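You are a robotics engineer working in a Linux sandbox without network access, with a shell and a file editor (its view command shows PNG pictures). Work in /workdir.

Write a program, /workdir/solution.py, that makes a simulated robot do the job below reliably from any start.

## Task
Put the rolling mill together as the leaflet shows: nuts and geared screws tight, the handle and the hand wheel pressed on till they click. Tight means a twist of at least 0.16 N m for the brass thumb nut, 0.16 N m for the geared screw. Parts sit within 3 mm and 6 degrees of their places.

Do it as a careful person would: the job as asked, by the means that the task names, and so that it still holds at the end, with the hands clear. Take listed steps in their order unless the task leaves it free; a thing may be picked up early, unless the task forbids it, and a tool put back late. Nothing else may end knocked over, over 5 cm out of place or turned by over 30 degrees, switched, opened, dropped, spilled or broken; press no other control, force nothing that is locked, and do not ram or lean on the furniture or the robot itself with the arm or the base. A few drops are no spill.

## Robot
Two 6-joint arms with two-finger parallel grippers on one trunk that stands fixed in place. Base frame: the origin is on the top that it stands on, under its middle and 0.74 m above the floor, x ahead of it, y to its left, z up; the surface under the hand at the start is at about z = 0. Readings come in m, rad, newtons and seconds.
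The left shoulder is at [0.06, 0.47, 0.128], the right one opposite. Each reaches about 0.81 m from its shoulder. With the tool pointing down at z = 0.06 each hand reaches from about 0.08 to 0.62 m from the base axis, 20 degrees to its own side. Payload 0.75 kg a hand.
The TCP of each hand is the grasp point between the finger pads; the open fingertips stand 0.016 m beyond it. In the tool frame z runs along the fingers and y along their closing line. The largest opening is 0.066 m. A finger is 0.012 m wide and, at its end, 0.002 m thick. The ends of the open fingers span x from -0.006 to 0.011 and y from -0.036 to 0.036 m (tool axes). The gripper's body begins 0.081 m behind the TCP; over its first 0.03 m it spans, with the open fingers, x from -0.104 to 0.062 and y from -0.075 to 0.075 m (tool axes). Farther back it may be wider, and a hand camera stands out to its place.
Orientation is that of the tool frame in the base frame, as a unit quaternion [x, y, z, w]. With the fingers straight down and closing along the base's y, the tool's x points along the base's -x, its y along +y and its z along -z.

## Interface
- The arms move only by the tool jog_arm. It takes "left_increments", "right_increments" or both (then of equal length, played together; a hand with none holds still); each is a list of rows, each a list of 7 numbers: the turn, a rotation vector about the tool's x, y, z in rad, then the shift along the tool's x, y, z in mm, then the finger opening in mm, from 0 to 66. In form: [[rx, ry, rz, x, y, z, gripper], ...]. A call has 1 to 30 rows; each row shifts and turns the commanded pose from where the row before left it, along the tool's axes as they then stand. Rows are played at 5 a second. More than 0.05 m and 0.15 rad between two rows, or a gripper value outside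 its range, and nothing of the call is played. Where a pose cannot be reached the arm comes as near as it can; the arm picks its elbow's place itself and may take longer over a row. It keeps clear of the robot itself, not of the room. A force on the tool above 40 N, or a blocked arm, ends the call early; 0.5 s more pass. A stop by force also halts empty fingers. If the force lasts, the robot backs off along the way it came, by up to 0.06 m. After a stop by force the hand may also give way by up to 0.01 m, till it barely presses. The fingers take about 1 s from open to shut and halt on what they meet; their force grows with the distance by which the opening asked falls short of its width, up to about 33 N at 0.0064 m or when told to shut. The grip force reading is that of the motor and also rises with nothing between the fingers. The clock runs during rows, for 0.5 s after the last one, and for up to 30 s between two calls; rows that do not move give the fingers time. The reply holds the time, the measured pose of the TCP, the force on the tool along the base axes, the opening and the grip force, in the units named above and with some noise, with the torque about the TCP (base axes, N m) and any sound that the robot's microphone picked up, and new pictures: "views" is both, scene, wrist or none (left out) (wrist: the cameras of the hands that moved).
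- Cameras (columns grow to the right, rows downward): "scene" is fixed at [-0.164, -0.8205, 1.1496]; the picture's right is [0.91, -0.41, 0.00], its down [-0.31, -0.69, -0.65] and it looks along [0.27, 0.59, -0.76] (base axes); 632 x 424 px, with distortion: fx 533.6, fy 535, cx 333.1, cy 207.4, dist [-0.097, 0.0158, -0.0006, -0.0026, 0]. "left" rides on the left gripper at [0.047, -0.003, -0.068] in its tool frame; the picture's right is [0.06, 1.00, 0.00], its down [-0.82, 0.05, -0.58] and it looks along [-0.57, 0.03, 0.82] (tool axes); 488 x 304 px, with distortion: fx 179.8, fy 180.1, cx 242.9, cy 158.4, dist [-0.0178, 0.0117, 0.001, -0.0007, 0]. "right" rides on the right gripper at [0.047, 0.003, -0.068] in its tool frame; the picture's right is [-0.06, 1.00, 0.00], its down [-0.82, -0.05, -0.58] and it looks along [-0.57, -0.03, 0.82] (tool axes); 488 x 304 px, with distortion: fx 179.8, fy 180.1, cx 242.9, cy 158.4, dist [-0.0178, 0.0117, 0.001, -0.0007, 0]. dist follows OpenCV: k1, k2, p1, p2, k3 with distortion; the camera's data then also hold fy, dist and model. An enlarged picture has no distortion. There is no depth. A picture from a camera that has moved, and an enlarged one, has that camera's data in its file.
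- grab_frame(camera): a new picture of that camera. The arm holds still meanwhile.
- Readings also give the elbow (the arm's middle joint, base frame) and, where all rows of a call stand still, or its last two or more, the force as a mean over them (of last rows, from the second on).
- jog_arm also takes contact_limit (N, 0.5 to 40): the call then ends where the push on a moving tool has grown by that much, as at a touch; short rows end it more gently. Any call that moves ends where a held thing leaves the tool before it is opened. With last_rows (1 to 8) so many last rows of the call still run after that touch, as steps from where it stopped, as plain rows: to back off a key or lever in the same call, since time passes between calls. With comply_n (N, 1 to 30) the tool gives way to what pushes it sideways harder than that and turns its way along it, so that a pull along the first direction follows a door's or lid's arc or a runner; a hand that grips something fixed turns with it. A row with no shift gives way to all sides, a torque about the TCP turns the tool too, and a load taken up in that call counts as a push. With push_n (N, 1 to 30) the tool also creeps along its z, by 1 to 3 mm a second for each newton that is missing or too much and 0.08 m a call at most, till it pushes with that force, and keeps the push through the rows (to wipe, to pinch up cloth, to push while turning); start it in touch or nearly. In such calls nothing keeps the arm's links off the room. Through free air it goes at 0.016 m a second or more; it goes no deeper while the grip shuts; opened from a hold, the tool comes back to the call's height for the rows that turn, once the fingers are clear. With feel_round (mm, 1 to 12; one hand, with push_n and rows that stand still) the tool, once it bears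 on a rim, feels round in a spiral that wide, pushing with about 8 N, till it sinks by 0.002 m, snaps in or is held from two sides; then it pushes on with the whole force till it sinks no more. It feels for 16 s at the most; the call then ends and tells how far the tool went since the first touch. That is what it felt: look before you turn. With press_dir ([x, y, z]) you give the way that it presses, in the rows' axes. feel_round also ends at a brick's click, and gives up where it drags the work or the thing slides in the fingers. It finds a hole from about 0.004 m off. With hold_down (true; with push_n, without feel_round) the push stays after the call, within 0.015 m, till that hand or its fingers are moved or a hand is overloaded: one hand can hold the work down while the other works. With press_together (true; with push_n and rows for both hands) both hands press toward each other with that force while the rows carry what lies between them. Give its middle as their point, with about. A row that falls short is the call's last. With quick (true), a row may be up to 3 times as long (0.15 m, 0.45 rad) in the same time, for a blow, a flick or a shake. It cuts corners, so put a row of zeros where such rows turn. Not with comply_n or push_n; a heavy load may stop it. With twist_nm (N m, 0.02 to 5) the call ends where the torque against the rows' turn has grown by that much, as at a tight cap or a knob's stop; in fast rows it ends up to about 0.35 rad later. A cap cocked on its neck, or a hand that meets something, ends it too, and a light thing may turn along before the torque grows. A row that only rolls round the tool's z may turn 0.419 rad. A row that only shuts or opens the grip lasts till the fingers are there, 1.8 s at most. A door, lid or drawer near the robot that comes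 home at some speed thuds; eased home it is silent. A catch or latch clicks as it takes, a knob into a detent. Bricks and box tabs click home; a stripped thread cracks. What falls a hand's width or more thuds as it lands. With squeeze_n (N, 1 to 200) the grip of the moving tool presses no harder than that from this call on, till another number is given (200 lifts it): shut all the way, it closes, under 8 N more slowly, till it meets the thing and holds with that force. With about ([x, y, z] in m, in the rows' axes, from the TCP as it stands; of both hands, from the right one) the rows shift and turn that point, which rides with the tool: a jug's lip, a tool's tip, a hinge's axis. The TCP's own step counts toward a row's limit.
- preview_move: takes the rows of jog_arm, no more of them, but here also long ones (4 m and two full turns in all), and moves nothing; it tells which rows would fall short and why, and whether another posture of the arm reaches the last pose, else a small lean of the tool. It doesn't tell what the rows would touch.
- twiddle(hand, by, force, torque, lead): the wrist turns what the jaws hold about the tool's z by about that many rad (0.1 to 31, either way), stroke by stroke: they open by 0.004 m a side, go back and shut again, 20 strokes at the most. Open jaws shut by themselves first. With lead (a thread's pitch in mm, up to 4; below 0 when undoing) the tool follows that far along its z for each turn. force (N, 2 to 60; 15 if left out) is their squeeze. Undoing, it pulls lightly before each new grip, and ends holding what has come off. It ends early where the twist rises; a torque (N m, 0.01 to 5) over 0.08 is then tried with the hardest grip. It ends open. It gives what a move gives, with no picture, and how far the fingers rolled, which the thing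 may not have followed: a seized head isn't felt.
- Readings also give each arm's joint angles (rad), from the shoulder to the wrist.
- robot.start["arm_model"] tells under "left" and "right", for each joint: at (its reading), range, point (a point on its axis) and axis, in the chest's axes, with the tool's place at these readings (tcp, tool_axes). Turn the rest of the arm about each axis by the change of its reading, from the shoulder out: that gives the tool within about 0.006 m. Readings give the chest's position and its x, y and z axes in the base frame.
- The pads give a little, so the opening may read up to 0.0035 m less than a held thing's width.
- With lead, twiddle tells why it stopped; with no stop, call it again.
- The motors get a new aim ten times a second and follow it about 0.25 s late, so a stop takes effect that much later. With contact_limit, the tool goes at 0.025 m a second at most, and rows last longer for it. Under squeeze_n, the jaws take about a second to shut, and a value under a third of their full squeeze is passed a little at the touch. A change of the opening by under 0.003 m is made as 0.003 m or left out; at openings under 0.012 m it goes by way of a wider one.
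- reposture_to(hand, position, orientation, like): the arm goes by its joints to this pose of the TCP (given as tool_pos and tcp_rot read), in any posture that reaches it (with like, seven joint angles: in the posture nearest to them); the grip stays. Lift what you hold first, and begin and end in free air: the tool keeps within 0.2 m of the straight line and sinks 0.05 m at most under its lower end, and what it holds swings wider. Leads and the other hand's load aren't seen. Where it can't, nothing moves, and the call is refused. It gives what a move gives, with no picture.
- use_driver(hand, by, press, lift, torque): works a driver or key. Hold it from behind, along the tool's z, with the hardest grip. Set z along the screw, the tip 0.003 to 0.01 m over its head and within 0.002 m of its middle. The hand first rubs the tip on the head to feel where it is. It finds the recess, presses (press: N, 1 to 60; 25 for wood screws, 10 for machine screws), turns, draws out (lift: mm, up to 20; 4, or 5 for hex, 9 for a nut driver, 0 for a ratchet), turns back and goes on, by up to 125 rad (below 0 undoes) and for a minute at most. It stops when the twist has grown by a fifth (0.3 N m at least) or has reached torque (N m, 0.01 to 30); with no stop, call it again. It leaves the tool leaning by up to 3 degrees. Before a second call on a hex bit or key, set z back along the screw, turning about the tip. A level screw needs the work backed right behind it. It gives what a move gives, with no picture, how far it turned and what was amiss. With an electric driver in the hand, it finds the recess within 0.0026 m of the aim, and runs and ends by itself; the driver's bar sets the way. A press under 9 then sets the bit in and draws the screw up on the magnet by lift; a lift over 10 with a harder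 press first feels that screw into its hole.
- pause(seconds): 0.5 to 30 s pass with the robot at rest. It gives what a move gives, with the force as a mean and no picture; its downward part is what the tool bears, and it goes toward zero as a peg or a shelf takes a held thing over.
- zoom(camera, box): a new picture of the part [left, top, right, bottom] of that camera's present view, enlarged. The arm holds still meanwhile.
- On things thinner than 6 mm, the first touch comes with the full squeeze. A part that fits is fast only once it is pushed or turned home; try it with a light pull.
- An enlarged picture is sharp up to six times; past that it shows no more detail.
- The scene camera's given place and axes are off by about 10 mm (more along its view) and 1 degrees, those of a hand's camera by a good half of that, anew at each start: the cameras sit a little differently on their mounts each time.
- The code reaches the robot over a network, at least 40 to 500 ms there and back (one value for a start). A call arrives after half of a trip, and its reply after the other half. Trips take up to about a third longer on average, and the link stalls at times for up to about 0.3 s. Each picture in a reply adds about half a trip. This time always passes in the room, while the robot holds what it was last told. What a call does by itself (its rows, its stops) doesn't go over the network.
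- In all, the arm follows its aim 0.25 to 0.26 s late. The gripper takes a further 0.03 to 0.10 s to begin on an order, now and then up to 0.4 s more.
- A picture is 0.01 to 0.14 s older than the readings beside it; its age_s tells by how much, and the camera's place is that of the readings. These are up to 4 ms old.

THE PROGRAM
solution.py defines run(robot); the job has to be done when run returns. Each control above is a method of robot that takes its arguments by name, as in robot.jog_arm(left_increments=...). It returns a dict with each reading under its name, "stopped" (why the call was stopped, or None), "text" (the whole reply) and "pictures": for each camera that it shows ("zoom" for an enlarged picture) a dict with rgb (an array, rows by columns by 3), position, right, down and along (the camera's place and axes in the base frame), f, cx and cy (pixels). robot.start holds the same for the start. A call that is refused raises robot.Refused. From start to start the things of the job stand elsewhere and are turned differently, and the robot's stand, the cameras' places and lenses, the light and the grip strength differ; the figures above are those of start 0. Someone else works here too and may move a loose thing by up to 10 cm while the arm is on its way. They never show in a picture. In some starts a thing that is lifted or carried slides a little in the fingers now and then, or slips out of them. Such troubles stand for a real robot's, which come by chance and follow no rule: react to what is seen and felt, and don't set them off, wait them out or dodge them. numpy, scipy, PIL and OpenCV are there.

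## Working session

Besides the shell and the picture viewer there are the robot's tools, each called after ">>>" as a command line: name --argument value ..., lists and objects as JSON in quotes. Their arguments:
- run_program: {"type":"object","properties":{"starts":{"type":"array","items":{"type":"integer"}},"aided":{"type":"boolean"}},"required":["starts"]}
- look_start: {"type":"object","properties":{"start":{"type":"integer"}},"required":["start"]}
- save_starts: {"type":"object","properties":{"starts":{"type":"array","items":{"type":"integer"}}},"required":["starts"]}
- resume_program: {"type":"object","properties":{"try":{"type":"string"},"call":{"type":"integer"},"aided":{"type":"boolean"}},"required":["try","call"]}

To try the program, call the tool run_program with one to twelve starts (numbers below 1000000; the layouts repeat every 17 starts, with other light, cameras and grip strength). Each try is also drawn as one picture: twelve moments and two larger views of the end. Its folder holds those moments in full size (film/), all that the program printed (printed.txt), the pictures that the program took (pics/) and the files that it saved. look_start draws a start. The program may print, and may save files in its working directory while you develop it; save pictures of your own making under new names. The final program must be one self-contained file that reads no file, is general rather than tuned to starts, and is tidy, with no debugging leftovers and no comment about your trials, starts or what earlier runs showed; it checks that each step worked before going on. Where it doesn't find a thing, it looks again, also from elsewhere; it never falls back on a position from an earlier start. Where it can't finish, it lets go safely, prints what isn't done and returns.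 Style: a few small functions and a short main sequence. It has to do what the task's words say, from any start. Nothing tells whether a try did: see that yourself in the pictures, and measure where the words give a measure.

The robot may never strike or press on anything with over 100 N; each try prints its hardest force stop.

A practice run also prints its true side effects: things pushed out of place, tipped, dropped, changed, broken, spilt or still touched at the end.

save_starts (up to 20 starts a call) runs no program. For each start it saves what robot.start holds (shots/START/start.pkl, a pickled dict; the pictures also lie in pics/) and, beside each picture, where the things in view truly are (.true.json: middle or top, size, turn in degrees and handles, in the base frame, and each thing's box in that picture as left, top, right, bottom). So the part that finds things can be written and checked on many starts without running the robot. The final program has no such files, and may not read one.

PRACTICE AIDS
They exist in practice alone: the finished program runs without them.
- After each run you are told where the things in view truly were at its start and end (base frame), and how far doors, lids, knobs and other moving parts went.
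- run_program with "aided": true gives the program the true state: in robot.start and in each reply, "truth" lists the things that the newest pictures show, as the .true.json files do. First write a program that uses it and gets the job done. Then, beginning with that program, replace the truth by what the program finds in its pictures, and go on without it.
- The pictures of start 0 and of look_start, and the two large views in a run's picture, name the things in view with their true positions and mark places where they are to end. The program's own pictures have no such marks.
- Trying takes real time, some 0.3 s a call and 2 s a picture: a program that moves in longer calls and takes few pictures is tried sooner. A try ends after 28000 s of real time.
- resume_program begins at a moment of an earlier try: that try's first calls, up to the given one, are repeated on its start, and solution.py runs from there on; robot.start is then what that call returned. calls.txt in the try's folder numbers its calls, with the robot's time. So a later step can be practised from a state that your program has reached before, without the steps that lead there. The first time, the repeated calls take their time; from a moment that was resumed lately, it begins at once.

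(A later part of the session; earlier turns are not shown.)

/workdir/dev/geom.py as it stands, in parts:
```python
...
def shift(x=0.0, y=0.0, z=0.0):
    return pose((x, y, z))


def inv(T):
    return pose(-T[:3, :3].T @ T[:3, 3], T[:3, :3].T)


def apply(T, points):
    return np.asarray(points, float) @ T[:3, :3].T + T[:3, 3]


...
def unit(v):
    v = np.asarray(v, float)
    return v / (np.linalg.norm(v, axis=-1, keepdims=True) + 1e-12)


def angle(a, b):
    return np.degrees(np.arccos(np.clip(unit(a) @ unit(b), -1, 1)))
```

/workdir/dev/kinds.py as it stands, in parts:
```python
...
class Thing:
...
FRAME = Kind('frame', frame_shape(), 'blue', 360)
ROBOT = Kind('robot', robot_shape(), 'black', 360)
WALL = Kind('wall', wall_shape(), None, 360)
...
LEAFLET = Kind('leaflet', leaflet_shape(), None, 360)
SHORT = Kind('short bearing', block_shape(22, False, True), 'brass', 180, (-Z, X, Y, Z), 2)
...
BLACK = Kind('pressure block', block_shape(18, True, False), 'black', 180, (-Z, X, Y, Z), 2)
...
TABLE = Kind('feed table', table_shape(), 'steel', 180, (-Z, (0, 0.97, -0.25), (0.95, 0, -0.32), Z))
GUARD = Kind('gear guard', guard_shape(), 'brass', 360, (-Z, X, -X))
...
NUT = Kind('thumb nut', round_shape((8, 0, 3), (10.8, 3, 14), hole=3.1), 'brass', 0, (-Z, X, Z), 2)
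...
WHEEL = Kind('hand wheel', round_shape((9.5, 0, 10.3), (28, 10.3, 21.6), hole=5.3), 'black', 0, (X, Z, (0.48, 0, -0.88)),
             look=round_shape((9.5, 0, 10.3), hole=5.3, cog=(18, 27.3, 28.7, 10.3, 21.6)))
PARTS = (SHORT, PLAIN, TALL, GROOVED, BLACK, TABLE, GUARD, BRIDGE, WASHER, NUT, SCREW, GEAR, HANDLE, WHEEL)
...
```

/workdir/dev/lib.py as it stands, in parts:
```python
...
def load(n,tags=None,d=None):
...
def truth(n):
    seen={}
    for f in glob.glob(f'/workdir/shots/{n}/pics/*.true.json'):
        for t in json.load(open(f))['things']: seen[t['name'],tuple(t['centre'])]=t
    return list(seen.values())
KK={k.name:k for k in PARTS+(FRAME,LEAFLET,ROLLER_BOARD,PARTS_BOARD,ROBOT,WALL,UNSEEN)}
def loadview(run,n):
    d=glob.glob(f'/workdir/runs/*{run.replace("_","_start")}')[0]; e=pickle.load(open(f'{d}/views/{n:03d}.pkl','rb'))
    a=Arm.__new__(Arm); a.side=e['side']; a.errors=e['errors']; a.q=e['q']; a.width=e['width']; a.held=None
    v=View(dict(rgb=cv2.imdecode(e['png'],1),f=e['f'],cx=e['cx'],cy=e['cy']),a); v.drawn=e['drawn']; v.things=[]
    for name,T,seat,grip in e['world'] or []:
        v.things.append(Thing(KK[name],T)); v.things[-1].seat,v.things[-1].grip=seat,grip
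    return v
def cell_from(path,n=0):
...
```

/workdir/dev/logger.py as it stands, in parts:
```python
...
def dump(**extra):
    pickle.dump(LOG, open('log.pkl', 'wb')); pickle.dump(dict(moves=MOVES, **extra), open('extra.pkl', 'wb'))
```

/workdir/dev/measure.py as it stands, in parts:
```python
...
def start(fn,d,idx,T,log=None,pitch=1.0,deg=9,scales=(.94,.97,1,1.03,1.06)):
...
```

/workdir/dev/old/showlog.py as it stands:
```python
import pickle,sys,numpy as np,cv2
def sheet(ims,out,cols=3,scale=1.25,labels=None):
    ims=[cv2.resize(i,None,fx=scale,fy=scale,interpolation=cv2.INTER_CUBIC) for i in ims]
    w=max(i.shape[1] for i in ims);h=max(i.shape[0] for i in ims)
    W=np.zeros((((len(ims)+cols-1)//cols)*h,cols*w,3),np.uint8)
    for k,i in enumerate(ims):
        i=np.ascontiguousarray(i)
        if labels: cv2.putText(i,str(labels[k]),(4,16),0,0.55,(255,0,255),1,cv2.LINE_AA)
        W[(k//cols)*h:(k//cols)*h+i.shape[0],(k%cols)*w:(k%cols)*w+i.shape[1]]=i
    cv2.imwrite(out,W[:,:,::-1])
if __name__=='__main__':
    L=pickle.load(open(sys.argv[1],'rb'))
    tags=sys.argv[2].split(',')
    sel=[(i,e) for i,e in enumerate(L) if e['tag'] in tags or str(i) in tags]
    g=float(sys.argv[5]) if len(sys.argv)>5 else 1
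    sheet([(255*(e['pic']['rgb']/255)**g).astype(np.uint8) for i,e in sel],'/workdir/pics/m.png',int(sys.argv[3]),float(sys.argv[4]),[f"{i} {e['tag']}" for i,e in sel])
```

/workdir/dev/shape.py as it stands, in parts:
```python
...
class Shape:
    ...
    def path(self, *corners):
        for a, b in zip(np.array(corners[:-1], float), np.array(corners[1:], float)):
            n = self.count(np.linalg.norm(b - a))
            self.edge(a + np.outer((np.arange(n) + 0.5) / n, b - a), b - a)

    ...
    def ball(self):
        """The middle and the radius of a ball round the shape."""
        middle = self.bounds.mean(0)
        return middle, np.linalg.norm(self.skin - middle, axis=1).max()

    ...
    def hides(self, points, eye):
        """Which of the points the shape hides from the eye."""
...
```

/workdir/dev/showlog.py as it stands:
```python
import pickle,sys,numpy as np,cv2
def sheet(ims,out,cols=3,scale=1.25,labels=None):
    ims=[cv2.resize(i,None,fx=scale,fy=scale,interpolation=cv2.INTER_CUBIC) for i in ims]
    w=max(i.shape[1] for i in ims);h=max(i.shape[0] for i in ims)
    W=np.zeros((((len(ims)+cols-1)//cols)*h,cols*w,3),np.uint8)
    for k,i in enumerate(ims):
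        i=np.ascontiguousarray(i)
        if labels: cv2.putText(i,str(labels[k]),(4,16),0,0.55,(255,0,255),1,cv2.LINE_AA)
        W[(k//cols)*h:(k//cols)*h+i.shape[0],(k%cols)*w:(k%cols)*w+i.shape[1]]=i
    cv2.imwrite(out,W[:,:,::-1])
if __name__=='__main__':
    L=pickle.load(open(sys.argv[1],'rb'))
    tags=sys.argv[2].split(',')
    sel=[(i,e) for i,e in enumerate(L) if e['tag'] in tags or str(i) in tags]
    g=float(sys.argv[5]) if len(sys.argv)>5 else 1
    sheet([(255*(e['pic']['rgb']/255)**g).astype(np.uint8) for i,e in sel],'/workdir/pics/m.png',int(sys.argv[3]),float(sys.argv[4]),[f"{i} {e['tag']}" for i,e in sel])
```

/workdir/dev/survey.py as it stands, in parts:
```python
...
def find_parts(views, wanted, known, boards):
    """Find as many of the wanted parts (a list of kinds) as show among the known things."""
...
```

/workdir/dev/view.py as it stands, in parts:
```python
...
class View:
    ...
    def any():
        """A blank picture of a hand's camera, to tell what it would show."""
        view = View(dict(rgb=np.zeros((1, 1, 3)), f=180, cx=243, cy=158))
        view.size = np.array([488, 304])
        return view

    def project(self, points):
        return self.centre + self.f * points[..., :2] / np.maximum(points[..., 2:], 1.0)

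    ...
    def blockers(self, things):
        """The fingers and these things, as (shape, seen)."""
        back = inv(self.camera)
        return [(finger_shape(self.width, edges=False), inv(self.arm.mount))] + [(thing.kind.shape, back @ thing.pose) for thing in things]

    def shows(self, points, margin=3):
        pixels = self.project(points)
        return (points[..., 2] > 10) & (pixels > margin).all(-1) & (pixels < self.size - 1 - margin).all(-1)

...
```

View /workdir/pics/m.png

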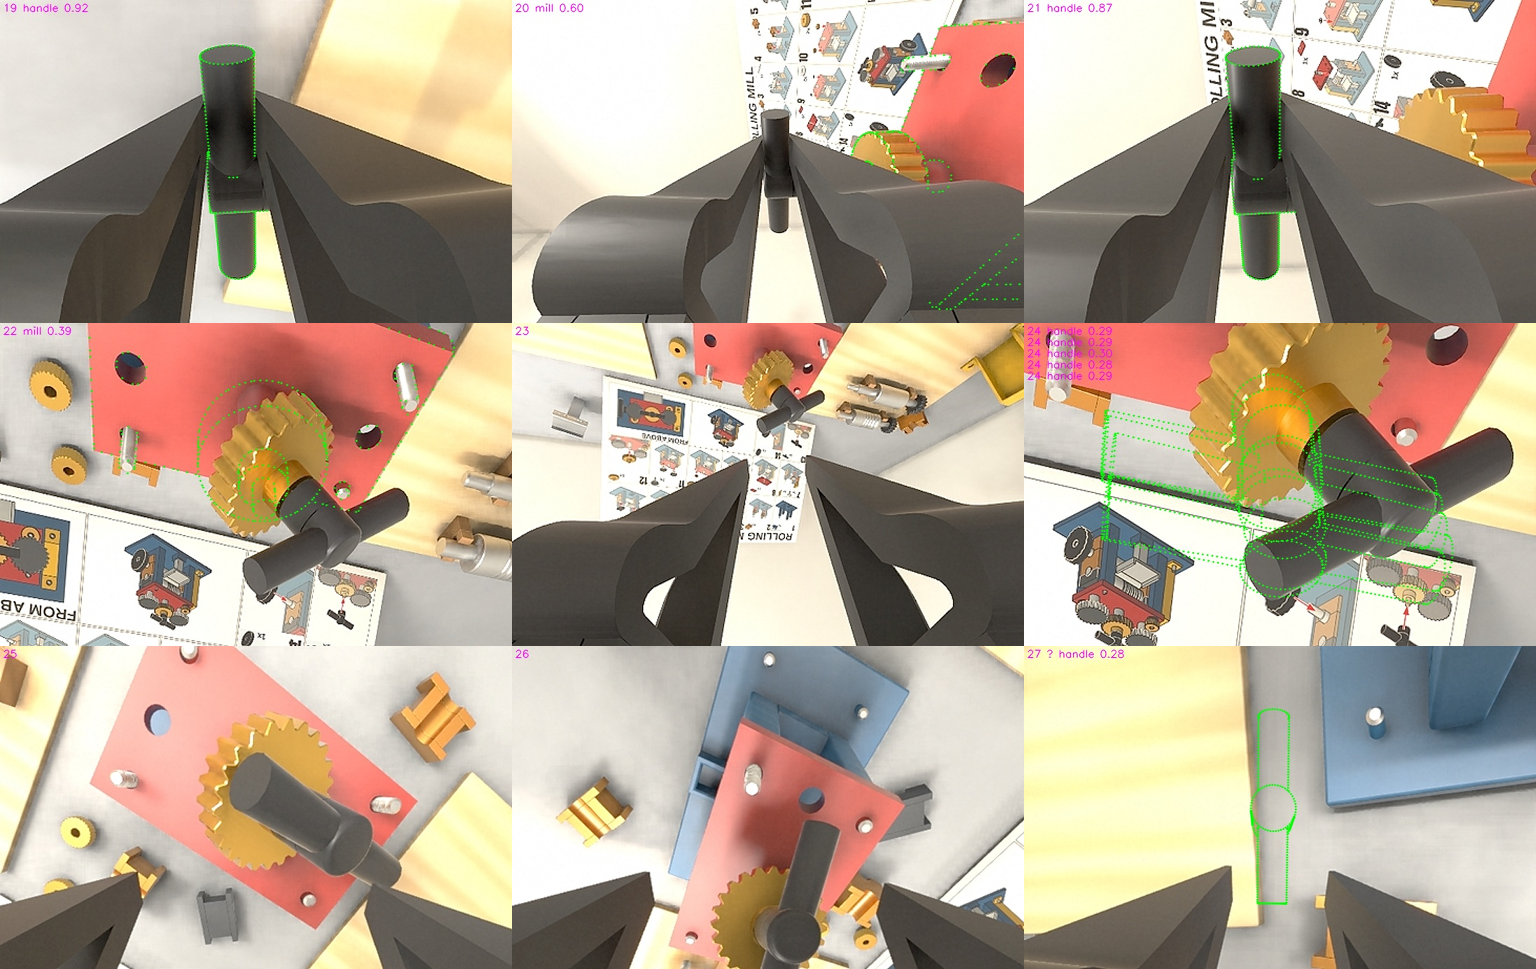

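```bash
cd /workdir/dev
cat > t9.py <<'E'
"""t9.py start[:turn] ...: detector on saved overviews -> /tmp/det/<start>_<turn>.pkl"""
from lib import *
os.makedirs('/tmp/det',exist_ok=True)
NM={'short bronze bearing':'short bearing','tall bronze bearing':'tall bearing','black pressure block':'pressure block','red bridge':'bridge','mill washer':'washer','brass thumb nut':'thumb nut'}
def run_of(n): return next(r for r in ('021','020') if glob.glob(f'/workdir/runs/{r}_start{n}/views/051.pkl') and os.path.exists(f'/workdir/runs/{r}_start{n}/cp_start.pkl'))
def views_of(n,turn): return [loadview(f'{run_of(n)}_{n}',k) for k in range(16+12*turn,28+12*turn)]
def cell_of(n): return cell_from(f'/workdir/runs/{run_of(n)}_start{n}/cp_start.pkl',n)
if __name__=='__main__':
  for a in sys.argv[1:]:
    n=int(a.split(':')[0])
    for turn in [int(a.split(':')[1])] if ':' in a else range(3):
        c=cell_of(n); V=views_of(n,turn); t=time.time(); known=[x for x in c.things if x.kind not in PARTS]
        found=find_parts(V,[k for k in PARTS for _ in range(k.count)],known,c.boards)
        pickle.dump([(f.kind.name,f.pose,f.share,f.evidence) for f in found],open(f'/tmp/det/{n}_{turn}.pkl','wb')); print(n,turn,round(time.time()-t),len(found),flush=True)
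E
cat > t10.py <<'E'
"""compare the detections of the turns with each other and with the truth"""
from t9 import *
for n in map(int,sys.argv[1:]):
    D=[]
    for turn in range(3):
        for name,T,share,ev in pickle.load(open(f'/tmp/det/{n}_{turn}.pkl','rb')): D.append((turn,name,Thing(KK[name],T).middle,angle(T[:3,2],Z),share))
    D+=[(3,NM.get(t['name'],t['name']),1000*np.array(t['centre']),t['tilt'],1) for t in truth(n) if t['name']!='mill frame']
    G=[]
    for d in D:
        g=next((g for g in G if np.linalg.norm(g[0][2]-d[2])<16),None)
        G.append([d]) if g is None else g.append(d)
    print('start',n)
    for g in G:
        tl=[min(d[3],180-d[3]) if KK[d[1]].flips else d[3] for d in g]
        if len({d[0] for d in g if d[0]<3})<3 or len({d[1] for d in g})>1 or np.ptp(tl)>9 or min(d[4] for d in g)<.5:
            print('  ',g[0][2].round().astype(int),' | '.join(f"{'012T'[d[0]]} {d[1][:9]} t{d[3]:.0f} {d[4]:.2f}" for d in g))
E
export OMP_NUM_THREADS=1 OPENBLAS_NUM_THREADS=1; (python3 t9.py 1 2 3 5 > /tmp/a.txt 2>&1 &  python3 t9.py 6 8 10 11 12 > /tmp/b.txt 2>&1; wait); cat /tmp/a.txt /tmp/b.txt | tr '\n' ';'; python3 t10.py 1 2 3 5 6 8 10 11 12
```

```text
1 0 42 20;1 1 34 19;1 2 35 20;2 0 28 20;2 1 30 20;2 2 34 20;3 0 37 19;3 1 29 20;3 2 39 19;5 0 35 19;5 1 29 20;5 2 40 19;6 0 38 20;6 1 40 19;6 2 40 20;8 0 35 20;8 1 36 19;8 2 38 19;10 0 28 20;10 1 26 20;10 2 40 19;11 0 35 20;11 1 36 20;11 2 41 18;12 0 26 19;12 1 28 19;12 2 26 19;start 1
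   [ 254 -322   37] 0 hand whee t89 0.75 | 1 hand whee t89 0.92
   [377 308  32] 0 plain rol t90 0.46 | 1 plain rol t90 0.52 | 2 plain rol t90 0.60 | T plain rol t90 1.00
   [133  50   9] 0 pressure  t0 0.64 | 2 pressure  t0 0.58 | T pressure  t0 1.00
   [ 271 -380   28] 2 hand whee t82 0.60
start 2
   [388 320  32] 0 plain rol t90 0.55 | 1 plain rol t90 0.49 | 2 plain rol t90 0.61 | T plain rol t90 1.00
   [153  50  11] 0 short bea t0 0.90 | 1 tall bear t0 0.44 | 2 short bea t0 0.91 | T short bea t0 1.00
   [162 171  18] 0 tall bear t0 0.62 | 1 short bea t0 0.97 | 2 tall bear t0 0.79 | T tall bear t0 1.00
start 3
   [ 260 -319   38] 0 hand whee t89 0.60 | 1 hand whee t89 0.90
   [198 337  18] 0 pressure  t21 0.67 | 2 pressure  t18 0.80 | T pressure  t17 1.00
   [ 355 -103   18] 1 pressure  t0 0.48
   [406 440  11] 1 handle t79 0.46
   [323 150  15] 2 handle t11 0.49
start 5
   [ 345 -219   38] 0 geared sc t1 0.72 | 1 geared sc t0 0.46 | 2 geared sc t0 0.74
   [ 260 -319   38] 0 hand whee t89 0.71 | 1 hand whee t90 0.82
   [379 307  32] 0 plain rol t90 0.48 | 1 plain rol t90 0.53 | 2 plain rol t90 0.63 | T plain rol t90 1.00
   [271 416  57] 0 gear guar t0 0.72 | 2 gear guar t0 0.70 | T gear guar t0 1.00
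   [345 169  18] 0 short bea t15 0.91 | 1 tall bear t14 0.55 | 2 tall bear t16 0.66 | T tall bear t17 1.00
   [209 512  18] 0 tall bear t0 0.56 | 1 short bea t0 0.75 | 2 short bea t0 0.69 | T short bea t0 1.00
   [288 438  57] 1 gear guar t0 0.69
   [ 217 -331   27] 1 feed tabl t72 0.58
   [ 226 -381   28] 2 hand whee t89 0.65 | T feed tabl t66 1.00
start 6
   [ 253 -324   38] 0 hand whee t90 0.75 | 1 hand whee t90 0.94
   [ 343 -225   38] 0 geared sc t1 0.60 | 1 geared sc t1 0.48 | 2 geared sc t0 0.70
   [384 300  32] 0 plain rol t90 0.50 | 1 plain rol t90 0.45 | 2 plain rol t90 0.59 | T plain rol t90 1.00
   [280 411  57] 0 gear guar t0 0.90 | 2 gear guar t0 0.61 | T gear guar t0 1.00
   [405 462  17] 0 tall bear t0 0.62 | 1 tall bear t0 0.61 | 2 tall bear t13 0.53 | T tall bear t13 1.00
   [ 256 -353   18] 0 pressure  t0 0.47
   [442 -10   7] 0 thumb nut t0 0.73 | 1 thumb nut t0 0.76 | 2 thumb nut t0 0.45
   [442  99   7] 0 thumb nut t0 0.67 | 1 thumb nut t0 0.49 | 2 thumb nut t0 0.47 | T thumb nut t0 1.00
   [280 433  57] 1 gear guar t1 0.70
   [ 35 143   9] 2 pressure  t0 0.64 | T pressure  t0 1.00
   [ 326 -373   30] 2 hand whee t98 0.43
start 8
   [ 257 -370   38] 0 hand whee t90 0.88
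   [277 362  58] 0 gear guar t0 0.69 | 1 gear guar t0 0.64 | T gear guar t0 1.00
   [ 451 -122   20] 0 brass gea t12 0.57 | 2 brass gea t12 0.59 | T brass gea t12 1.00
   [218 281  37] 1 hand whee t91 0.44
   [ 251 -405   57] 2 gear guar t0 0.73
start 10
   [ 253 -321   37] 0 hand whee t89 0.62 | 1 hand whee t89 0.83
   [135 200  18] 0 tall bear t0 0.91 | 1 short bea t0 0.89 | 2 tall bear t0 0.90 | T tall bear t0 1.00
   [427 180  20] 0 short bea t0 0.74 | 1 tall bear t0 0.60 | 2 short bea t0 0.70 | T short bea t0 1.00
   [445  52   7] 0 thumb nut t0 0.66 | 1 thumb nut t0 0.44 | 2 thumb nut t0 0.63
start 11
   [ 259 -322   37] 0 hand whee t89 0.57 | 1 hand whee t89 0.89
   [194 204  20] 0 short bea t26 0.77 | 1 short bea t24 0.90 | 2 short bea t16 0.76 | T short bea t27 1.00
   [297 169  13] 0 pressure  t12 0.50
   [437 -87  16] 1 pressure  t98 0.53
   [397 479  14] T pressure  t21 1.00
start 12
   [381 303  32] 0 plain rol t90 0.52 | 1 plain rol t90 0.48 | 2 plain rol t90 0.61 | T plain rol t90 1.00
   [300 161  13] 0 pressure  t13 0.51
   [273 -81  13] 1 pressure  t14 0.47
   [ 96 165   9] 2 pressure  t0 0.74 | T pressure  t0 1.00
```

```bash
cd /workdir/dev; cat > t11.py <<'E'
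from t9 import *
from showlog import sheet
cases=[(1,1,BLACK,(133,50)),(6,0,BLACK,(35,143)),(11,0,BLACK,(397,479)),(12,0,BLACK,(96,165)),(5,0,TABLE,(226,-381)),(5,1,GUARD,(271,416)),(3,2,WHEEL,(260,-319))]
ims=[]
for n,turn,kind,p in cases:
    V=views_of(n,turn); P=np.array([*p,15.]); k=0
    for v in sorted(V,key=lambda v:np.linalg.norm(v.project(apply(inv(v.camera),P))-v.size/2))[:4]:
        u=v.project(apply(inv(v.camera),P)).astype(int); im=np.pad(v.rgb,((300,300),(300,300),(0,0)))[np.clip(u[1],-200,500)+255:,np.clip(u[0],-200,700)+255:][:90,:90]
        ims.append(cv2.resize(im,None,fx=2.3,fy=2.3,interpolation=cv2.INTER_CUBIC))
ims=[ims[i*4+j] for j in range(4) for i in range(len(cases))]
sheet(ims,'../pics/m.png',len(cases),1)
E
python3 t11.py
```

```text
(no output)
```

View /workdir/pics/m.png

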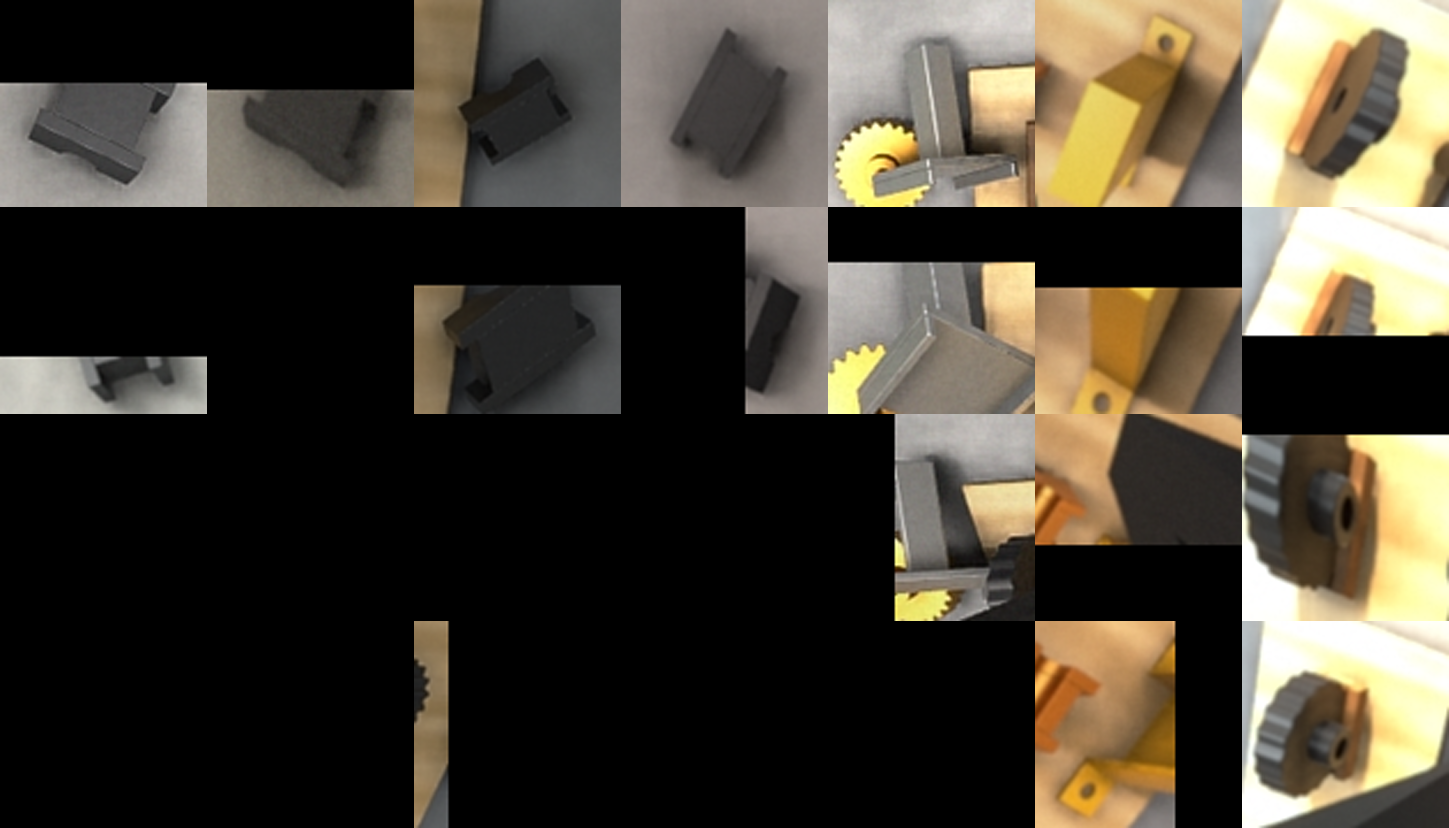

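```bash
cd /workdir/dev; cat > t12.py <<'E'
from t9 import *
def stats(self, kind, seen, others):
    shape, pixels = kind.shape, self.project(apply(seen, kind.shape.skin))
    if not self.shows(apply(seen, shape.ball[0]), -20): return None
    pixels = pixels.min(0) + np.ptp(pixels, axis=0) * ((np.indices((24, 24)).reshape(2, -1).T + 0.5) / 16 - 0.25)
    rays = unit(np.c_[(pixels - self.centre) / self.f, np.ones(len(pixels))])
    keep = self.shows(2000 * rays); inside = shape.hides(apply(inv(seen), 2000 * rays), inv(seen)[:3, 3])
    for other, where in others:
        before = rays * (np.linalg.norm(apply(seen, shape.ball[0])) - shape.ball[1] / 2)
        keep &= ~other.hides(apply(inv(where), before), inv(where)[:3, 3])
    if (keep&inside).sum() < 20 or (keep&~inside).sum()<20: return None
    f=lambda m: np.log(self.rgb[tuple(pixels[m].astype(int).T[::-1])] + 10.0).T
    r,g,b=f(keep&inside); R,G,B=f(keep&~inside); al=np.log(self.rgb[::4,::4].reshape(-1,3)+10.); grey=np.percentile(al[:,0]-al[:,2],20)
    return [np.percentile(r-b,60),np.percentile(r-b,60)-np.median(R-B),np.percentile(r-b,25),np.percentile(r-b,25)-grey,np.median(g)-np.median(G),np.percentile(g,35)-np.median(al[:,1]),np.median(r-g),np.median(r),grey]
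S={}
rng=np.random.default_rng(0)
for n in (1,2,3,5,6,8,10,11,12):
    c=cell_of(n); V=sum([views_of(n,t) for t in range(3)],[]); tall=[t for t in c.things if t.kind in (FRAME,LEAFLET,ROBOT,WALL)]
    D=[[ (name,T,Thing(KK[name],T).middle) for name,T,s,e in pickle.load(open(f'/tmp/det/{n}_{t}.pkl','rb'))] for t in range(3)]
    good=[d for d in D[0] if any(e[0]==d[0] and np.linalg.norm(e[2]-d[2])<6 for e in D[1]+D[2])]
    for name,T,m in good:
        k=KK[name]
        for v in V:
            s=stats(v,k,inv(v.camera)@T,v.blockers(tall))
            if s: S.setdefault(name,[]).append(s)
    for k in (BLACK,SHORT,NUT):
        for _ in range(25):
            p=np.array([rng.uniform(80,550),rng.uniform(-500,500),0])
            if min(np.linalg.norm((t.middle-p)[:2])-t.kind.shape.ball[1] for t in c.things if t.kind in PARTS+(FRAME,))<25: continue
            for v in V:
                s=stats(v,k,inv(v.camera)@shift(*p),v.blockers(tall))
                if s: S.setdefault('ghost '+k.name,[]).append(s)
print(' '*22,'warm60 | rel warm60 | warm25 | warm25-grey | rel light | light | red | r | grey')
for k,v in S.items(): print(f'{k[:18]:18s}{len(v):4d}',' |'.join(' '.join(f'{x:5.2f}' for x in np.percentile(col,(3,50,97))) for col in np.array(v).T))
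E
python3 t12.py
```

```text
                       warm60 | rel warm60 | warm25 | warm25-grey | rel light | light | red | r | grey
hand wheel          78  0.08  0.36  0.59 |-0.40 -0.06  0.30 |-0.03  0.07  0.38 |-0.01  0.05  0.42 |-1.54 -1.07 -0.71 |-1.46 -1.11 -0.70 | 0.00  0.12  0.23 | 3.90  4.35  4.79 |-0.08  0.01  0.11
grooved roller      91  0.04  0.14  0.35 |-0.41 -0.34 -0.18 |-0.01  0.07  0.20 |-0.04  0.03  0.11 |-0.46 -0.10  0.22 |-0.71 -0.19  0.12 | 0.01  0.04  0.11 | 4.61  4.99  5.20 |-0.03  0.04  0.13
geared screw       107 -0.14  0.00  0.13 |-0.66 -0.24  0.00 |-0.16 -0.01  0.10 |-0.11 -0.04  0.09 |-0.92 -0.48 -0.15 |-1.09 -0.53 -0.02 |-0.08  0.00  0.06 | 4.17  4.72  5.14 |-0.09  0.03  0.12
washer             159  0.00  0.08  0.42 |-0.57 -0.42 -0.11 |-0.05  0.00  0.13 |-0.09 -0.01  0.13 |-0.11  0.26  0.47 |-0.15  0.18  0.45 |-0.02  0.01  0.12 | 5.21  5.53  5.58 |-0.09  0.03  0.12
plain roller        73  0.05  0.16  0.34 |-0.43 -0.36 -0.16 |-0.01  0.07  0.21 |-0.05  0.01  0.14 |-0.38 -0.10  0.17 |-0.40 -0.05  0.32 | 0.01  0.05  0.11 | 4.80  5.12  5.34 |-0.03  0.04  0.13
bridge              91  0.88  1.02  1.19 | 0.47  0.73  1.13 | 0.78  0.91  1.07 | 0.74  0.91  1.04 |-0.91 -0.67 -0.48 |-0.92 -0.66 -0.42 | 0.78  0.88  1.03 | 5.01  5.43  5.57 |-0.09  0.02  0.12
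gear guard          67  0.93  1.43  1.72 | 0.44  0.87  1.10 | 0.72  1.18  1.37 | 0.63  1.15  1.32 |-0.53 -0.06  0.19 |-0.49  0.03  0.34 | 0.16  0.30  0.37 | 4.83  5.33  5.58 |-0.03  0.04  0.13
tall bearing       138  0.77  1.25  1.51 | 0.37  1.07  1.31 | 0.37  0.91  1.24 | 0.32  0.89  1.20 |-0.79 -0.38  0.10 |-0.88 -0.52 -0.08 | 0.19  0.43  0.54 | 4.41  5.07  5.47 |-0.05  0.03  0.13
short bearing      115  0.59  1.23  1.41 | 0.54  1.09  1.30 | 0.27  0.90  1.16 | 0.21  0.89  1.18 |-0.80 -0.16  0.29 |-0.93 -0.40 -0.03 | 0.10  0.43  0.52 | 4.74  5.15  5.53 |-0.08  0.03  0.13
brass gear          68  0.02  0.95  1.42 |-0.09  0.68  1.29 |-0.01  0.63  1.32 |-0.10  0.61  1.22 |-0.53  0.03  0.41 |-0.71 -0.01  0.50 |-0.03  0.14  0.40 | 4.96  5.51  5.58 |-0.09  0.03  0.12
handle              55 -0.01  0.07  0.19 |-0.39  0.01  0.05 |-0.04  0.04  0.14 |-0.02  0.02  0.14 |-1.14 -0.96 -0.79 |-1.27 -1.05 -0.78 |-0.03  0.03  0.08 | 3.92  4.26  4.42 |-0.08  0.02  0.12
pressure block     112 -0.09  0.02  0.37 |-0.51 -0.08 -0.01 |-0.11  0.00  0.09 |-0.09 -0.04  0.08 |-1.17 -0.63 -0.18 |-1.24 -0.63 -0.02 |-0.05  0.01  0.10 | 3.83  4.41  5.02 |-0.07  0.03  0.13
feed table          46 -0.07 -0.01  0.14 |-0.57 -0.13  0.01 |-0.08 -0.02  0.06 |-0.11 -0.01  0.08 |-0.19  0.24  0.40 |-0.30  0.23  0.46 |-0.05 -0.01  0.03 | 5.09  5.50  5.58 |-0.10 -0.03  0.12
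thumb nut          146  0.07  0.99  1.29 |-0.13  0.91  1.23 | 0.00  0.79  1.08 |-0.04  0.76  1.07 |-0.27  0.16  0.57 |-0.59 -0.01  0.49 |-0.00  0.21  0.36 | 4.78  5.50  5.58 |-0.08  0.03  0.13
ghost pressure blo 686 -0.04  0.12  0.64 |-0.03  0.00  0.20 |-0.05  0.10  0.54 |-0.01  0.02  0.52 |-0.25  0.00  0.28 |-0.62  0.08  0.48 |-0.03  0.04  0.21 | 4.64  5.29  5.58 |-0.08  0.03  0.13
ghost short bearin 746 -0.06  0.09  0.58 |-0.03  0.00  0.34 |-0.09  0.07  0.50 |-0.02  0.01  0.47 |-0.14  0.01  0.34 |-0.76  0.09  0.47 |-0.04  0.02  0.19 | 4.56  5.26  5.58 |-0.08  0.03  0.12
ghost thumb nut    658 -0.05  0.07  0.59 |-0.05  0.00  0.26 |-0.06  0.05  0.52 |-0.02  0.01  0.49 |-0.10  0.00  0.14 |-0.24  0.05  0.45 |-0.03  0.02  0.19 | 4.70  5.25  5.58 |-0.07  0.03  0.13
```

```bash
cd /workdir/dev; ls -la; wc -l *.py; cat mk.sh
```

```text
total 592
drwxr-xr-x 3 agent agent  4096 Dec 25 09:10 .
drwxr-xr-x 7 agent agent  4096 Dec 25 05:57 ..
-rw-r--r-- 1 agent agent  9628 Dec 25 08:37 arm.py
-rw-r--r-- 1 agent agent 78395 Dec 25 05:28 cal1.pkl
-rw-r--r-- 1 agent agent  1222 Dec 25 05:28 cal1.py
-rw-r--r-- 1 agent agent  1466 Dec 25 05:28 cal2.py
-rw-r--r-- 1 agent agent  4868 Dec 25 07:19 calib.py
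-rw-r--r-- 1 agent agent  1335 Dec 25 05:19 devlib.py
-rw-r--r-- 1 agent agent  1172 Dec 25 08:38 dry.py
-rw-r--r-- 1 agent agent   541 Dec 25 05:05 e1.py
-rw-r--r-- 1 agent agent   737 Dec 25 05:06 e2.py
-rw-r--r-- 1 agent agent  1621 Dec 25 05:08 e3.py
-rw-r--r-- 1 agent agent  1330 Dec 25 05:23 e4.py
-rw-r--r-- 1 agent agent  1216 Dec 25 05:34 e5.py
-rw-r--r-- 1 agent agent  2230 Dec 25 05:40 e6.py
-rw-r--r-- 1 agent agent  4659 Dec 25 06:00 e7.py
-rw-r--r-- 1 agent agent   111 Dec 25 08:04 ed.py
-rw-r--r-- 1 agent agent  3358 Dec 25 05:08 explore_lib.py
-rw-r--r-- 1 agent agent  1057 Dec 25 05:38 fr1.py
-rw-r--r-- 1 agent agent  1049 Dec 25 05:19 geom.py
-rw-r--r-- 1 agent agent  8424 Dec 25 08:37 grasp.py
-rw-r--r-- 1 agent agent  5315 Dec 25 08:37 harness.py
-rw-r--r-- 1 agent agent   148 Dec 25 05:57 head.py
-rw-r--r-- 1 agent agent  1757 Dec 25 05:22 kin.py
-rw-r--r-- 1 agent agent  1378 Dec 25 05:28 kin2.py
-rw-r--r-- 1 agent agent  4746 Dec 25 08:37 kinds.py
-rw-r--r-- 1 agent agent  2424 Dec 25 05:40 kinem.py
-rw-r--r-- 1 agent agent  3456 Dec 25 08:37 lib.py
-rw-r--r-- 1 agent agent  1025 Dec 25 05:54 logger.py
-rw-r--r-- 1 agent agent   545 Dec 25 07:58 lv.py
-rw-r--r-- 1 agent agent  1196 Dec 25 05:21 m_blocks.py
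-rw-r--r-- 1 agent agent  3092 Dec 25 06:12 m_board.py
-rw-r--r-- 1 agent agent   849 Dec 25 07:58 m_cog.py
-rw-r--r-- 1 agent agent  2401 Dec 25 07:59 m_cog2.py
-rw-r--r-- 1 agent agent  2465 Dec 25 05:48 m_fing.py
-rw-r--r-- 1 agent agent  1084 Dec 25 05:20 m_frame.py
-rw-r--r-- 1 agent agent  1731 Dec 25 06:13 m_han.py
-rw-r--r-- 1 agent agent   688 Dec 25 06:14 m_leaf.py
-rw-r--r-- 1 agent agent  3125 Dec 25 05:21 m_rest.py
-rw-r--r-- 1 agent agent  3097 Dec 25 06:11 meas2.py
-rw-r--r-- 1 agent agent  3132 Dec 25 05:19 measure.py
-rwxr-xr-x 1 agent agent   259 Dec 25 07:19 mk.sh
-rw-r--r-- 1 agent agent  1437 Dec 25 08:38 mock.py
-rwxr-xr-x 1 agent agent   200 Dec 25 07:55 o.sh
drwxr-xr-x 2 agent agent  4096 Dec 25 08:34 old
-rw-r--r-- 1 agent agent  6666 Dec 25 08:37 parts.py
-rw-r--r-- 1 agent agent 14911 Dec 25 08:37 plan.py
-rw-r--r-- 1 agent agent   927 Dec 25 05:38 plot.py
-rw-r--r-- 1 agent agent  1010 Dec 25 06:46 sag.py
-rw-r--r-- 1 agent agent  1282 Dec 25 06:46 sag2.py
-rw-r--r-- 1 agent agent  2862 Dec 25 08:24 sag3.py
-rw-r--r-- 1 agent agent  2162 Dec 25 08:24 sag4.py
-rw-r--r-- 1 agent agent  6548 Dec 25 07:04 shape.py
-rw-r--r-- 1 agent agent   969 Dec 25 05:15 showlog.py
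-rw-r--r-- 1 agent agent  3626 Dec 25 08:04 sight.py
-rw-r--r-- 1 agent agent  6411 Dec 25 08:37 start.py
-rw-r--r-- 1 agent agent  1988 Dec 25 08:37 steps.py
-rw-r--r-- 1 agent agent 10200 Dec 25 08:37 survey.py
-rw-r--r-- 1 agent agent   478 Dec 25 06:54 sv.py
-rw-r--r-- 1 agent agent   368 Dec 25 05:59 t1.py
-rw-r--r-- 1 agent agent   940 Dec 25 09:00 t10.py
-rw-r--r-- 1 agent agent   745 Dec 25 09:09 t11.py
-rw-r--r-- 1 agent agent  2464 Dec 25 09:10 t12.py
-rw-r--r-- 1 agent agent   908 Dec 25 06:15 t2.py
-rw-r--r-- 1 agent agent  1612 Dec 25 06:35 t3.py
-rw-r--r-- 1 agent agent  1177 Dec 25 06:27 t4.py
-rw-r--r-- 1 agent agent   601 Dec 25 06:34 t5.py
-rw-r--r-- 1 agent agent  1417 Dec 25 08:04 t6.py
-rw-r--r-- 1 agent agent  1019 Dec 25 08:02 t7.py
-rw-r--r-- 1 agent agent   733 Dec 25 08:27 t8.py
-rw-r--r-- 1 agent agent  1213 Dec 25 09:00 t9.py
-rw-r--r-- 1 agent agent  1274 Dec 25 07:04 tp.py
-rw-r--r-- 1 agent agent  1165 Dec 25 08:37 tp2.py
-rw-r--r-- 1 agent agent  8702 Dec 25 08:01 view.py
-rw-r--r-- 1 agent agent  8967 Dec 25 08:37 world.py
-rw-r--r-- 1 agent agent  4712 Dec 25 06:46 world0.pkl
-rw-r--r-- 1 agent agent  4716 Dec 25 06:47 world1.pkl
-rw-r--r-- 1 agent agent  4716 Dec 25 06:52 world10.pkl
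-rw-r--r-- 1 agent agent  4716 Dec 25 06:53 world11.pkl
-rw-r--r-- 1 agent agent  4529 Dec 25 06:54 world12.pkl
-rw-r--r-- 1 agent agent  4716 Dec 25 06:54 world13.pkl
-rw-r--r-- 1 agent agent  4712 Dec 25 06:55 world14.pkl
-rw-r--r-- 1 agent agent  4339 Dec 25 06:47 world2.pkl
-rw-r--r-- 1 agent agent  4343 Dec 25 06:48 world3.pkl
-rw-r--r-- 1 agent agent  4716 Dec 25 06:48 world4.pkl
-rw-r--r-- 1 agent agent  4716 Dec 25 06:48 world5.pkl
-rw-r--r-- 1 agent agent  4716 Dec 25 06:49 world6.pkl
-rw-r--r-- 1 agent agent  4712 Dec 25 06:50 world7.pkl
-rw-r--r-- 1 agent agent  4533 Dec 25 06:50 world8.pkl
-rw-r--r-- 1 agent agent  4712 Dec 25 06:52 world9.pkl
-rw-r--r-- 1 agent agent  5710 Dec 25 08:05 x1.py
-rw-r--r-- 1 agent agent  1466 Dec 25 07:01 x2.py
-rw-r--r-- 1 agent agent  1254 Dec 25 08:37 x3.py
   188 arm.py
    20 cal1.py
    25 cal2.py
   101 calib.py
    28 devlib.py
    20 dry.py
    14 e1.py
    17 e2.py
    33 e3.py
    28 e4.py
    21 e5.py
    40 e6.py
    81 e7.py
     2 ed.py
    68 explore_lib.py
    19 fr1.py
    47 geom.py
   154 grasp.py
    91 harness.py
     8 head.py
    31 kin.py
    25 kin2.py
    74 kinds.py
    51 kinem.py
    54 lib.py
    23 logger.py
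    13 lv.py
    21 m_blocks.py
    48 m_board.py
    13 m_cog.py
    33 m_cog2.py
    32 m_fing.py
    23 m_frame.py
    28 m_han.py
    15 m_leaf.py
    55 m_rest.py
    45 meas2.py
    56 measure.py
    23 mock.py
   190 parts.py
   306 plan.py
    13 plot.py
    20 sag.py
    24 sag2.py
    41 sag3.py
    29 sag4.py
   129 shape.py
    16 showlog.py
    57 sight.py
   123 start.py
    38 steps.py
   165 survey.py
     9 sv.py
    10 t1.py
    16 t10.py
    11 t11.py
    34 t12.py
    10 t2.py
    21 t3.py
    14 t4.py
    11 t5.py
    16 t6.py
    12 t7.py
    11 t8.py
    14 t9.py
    23 tp.py
    18 tp2.py
   139 view.py
   153 world.py
    81 x1.py
    21 x2.py
    23 x3.py
  3466 total
#!/bin/bash
# mk.sh experiment.py -> solution.py with the harness
cd /workdir/dev; cat head.py geom.py kinem.py shape.py view.py parts.py kinds.py arm.py calib.py survey.py sight.py grasp.py world.py steps.py start.py plan.py harness.py "$@" > ../solution.py
```

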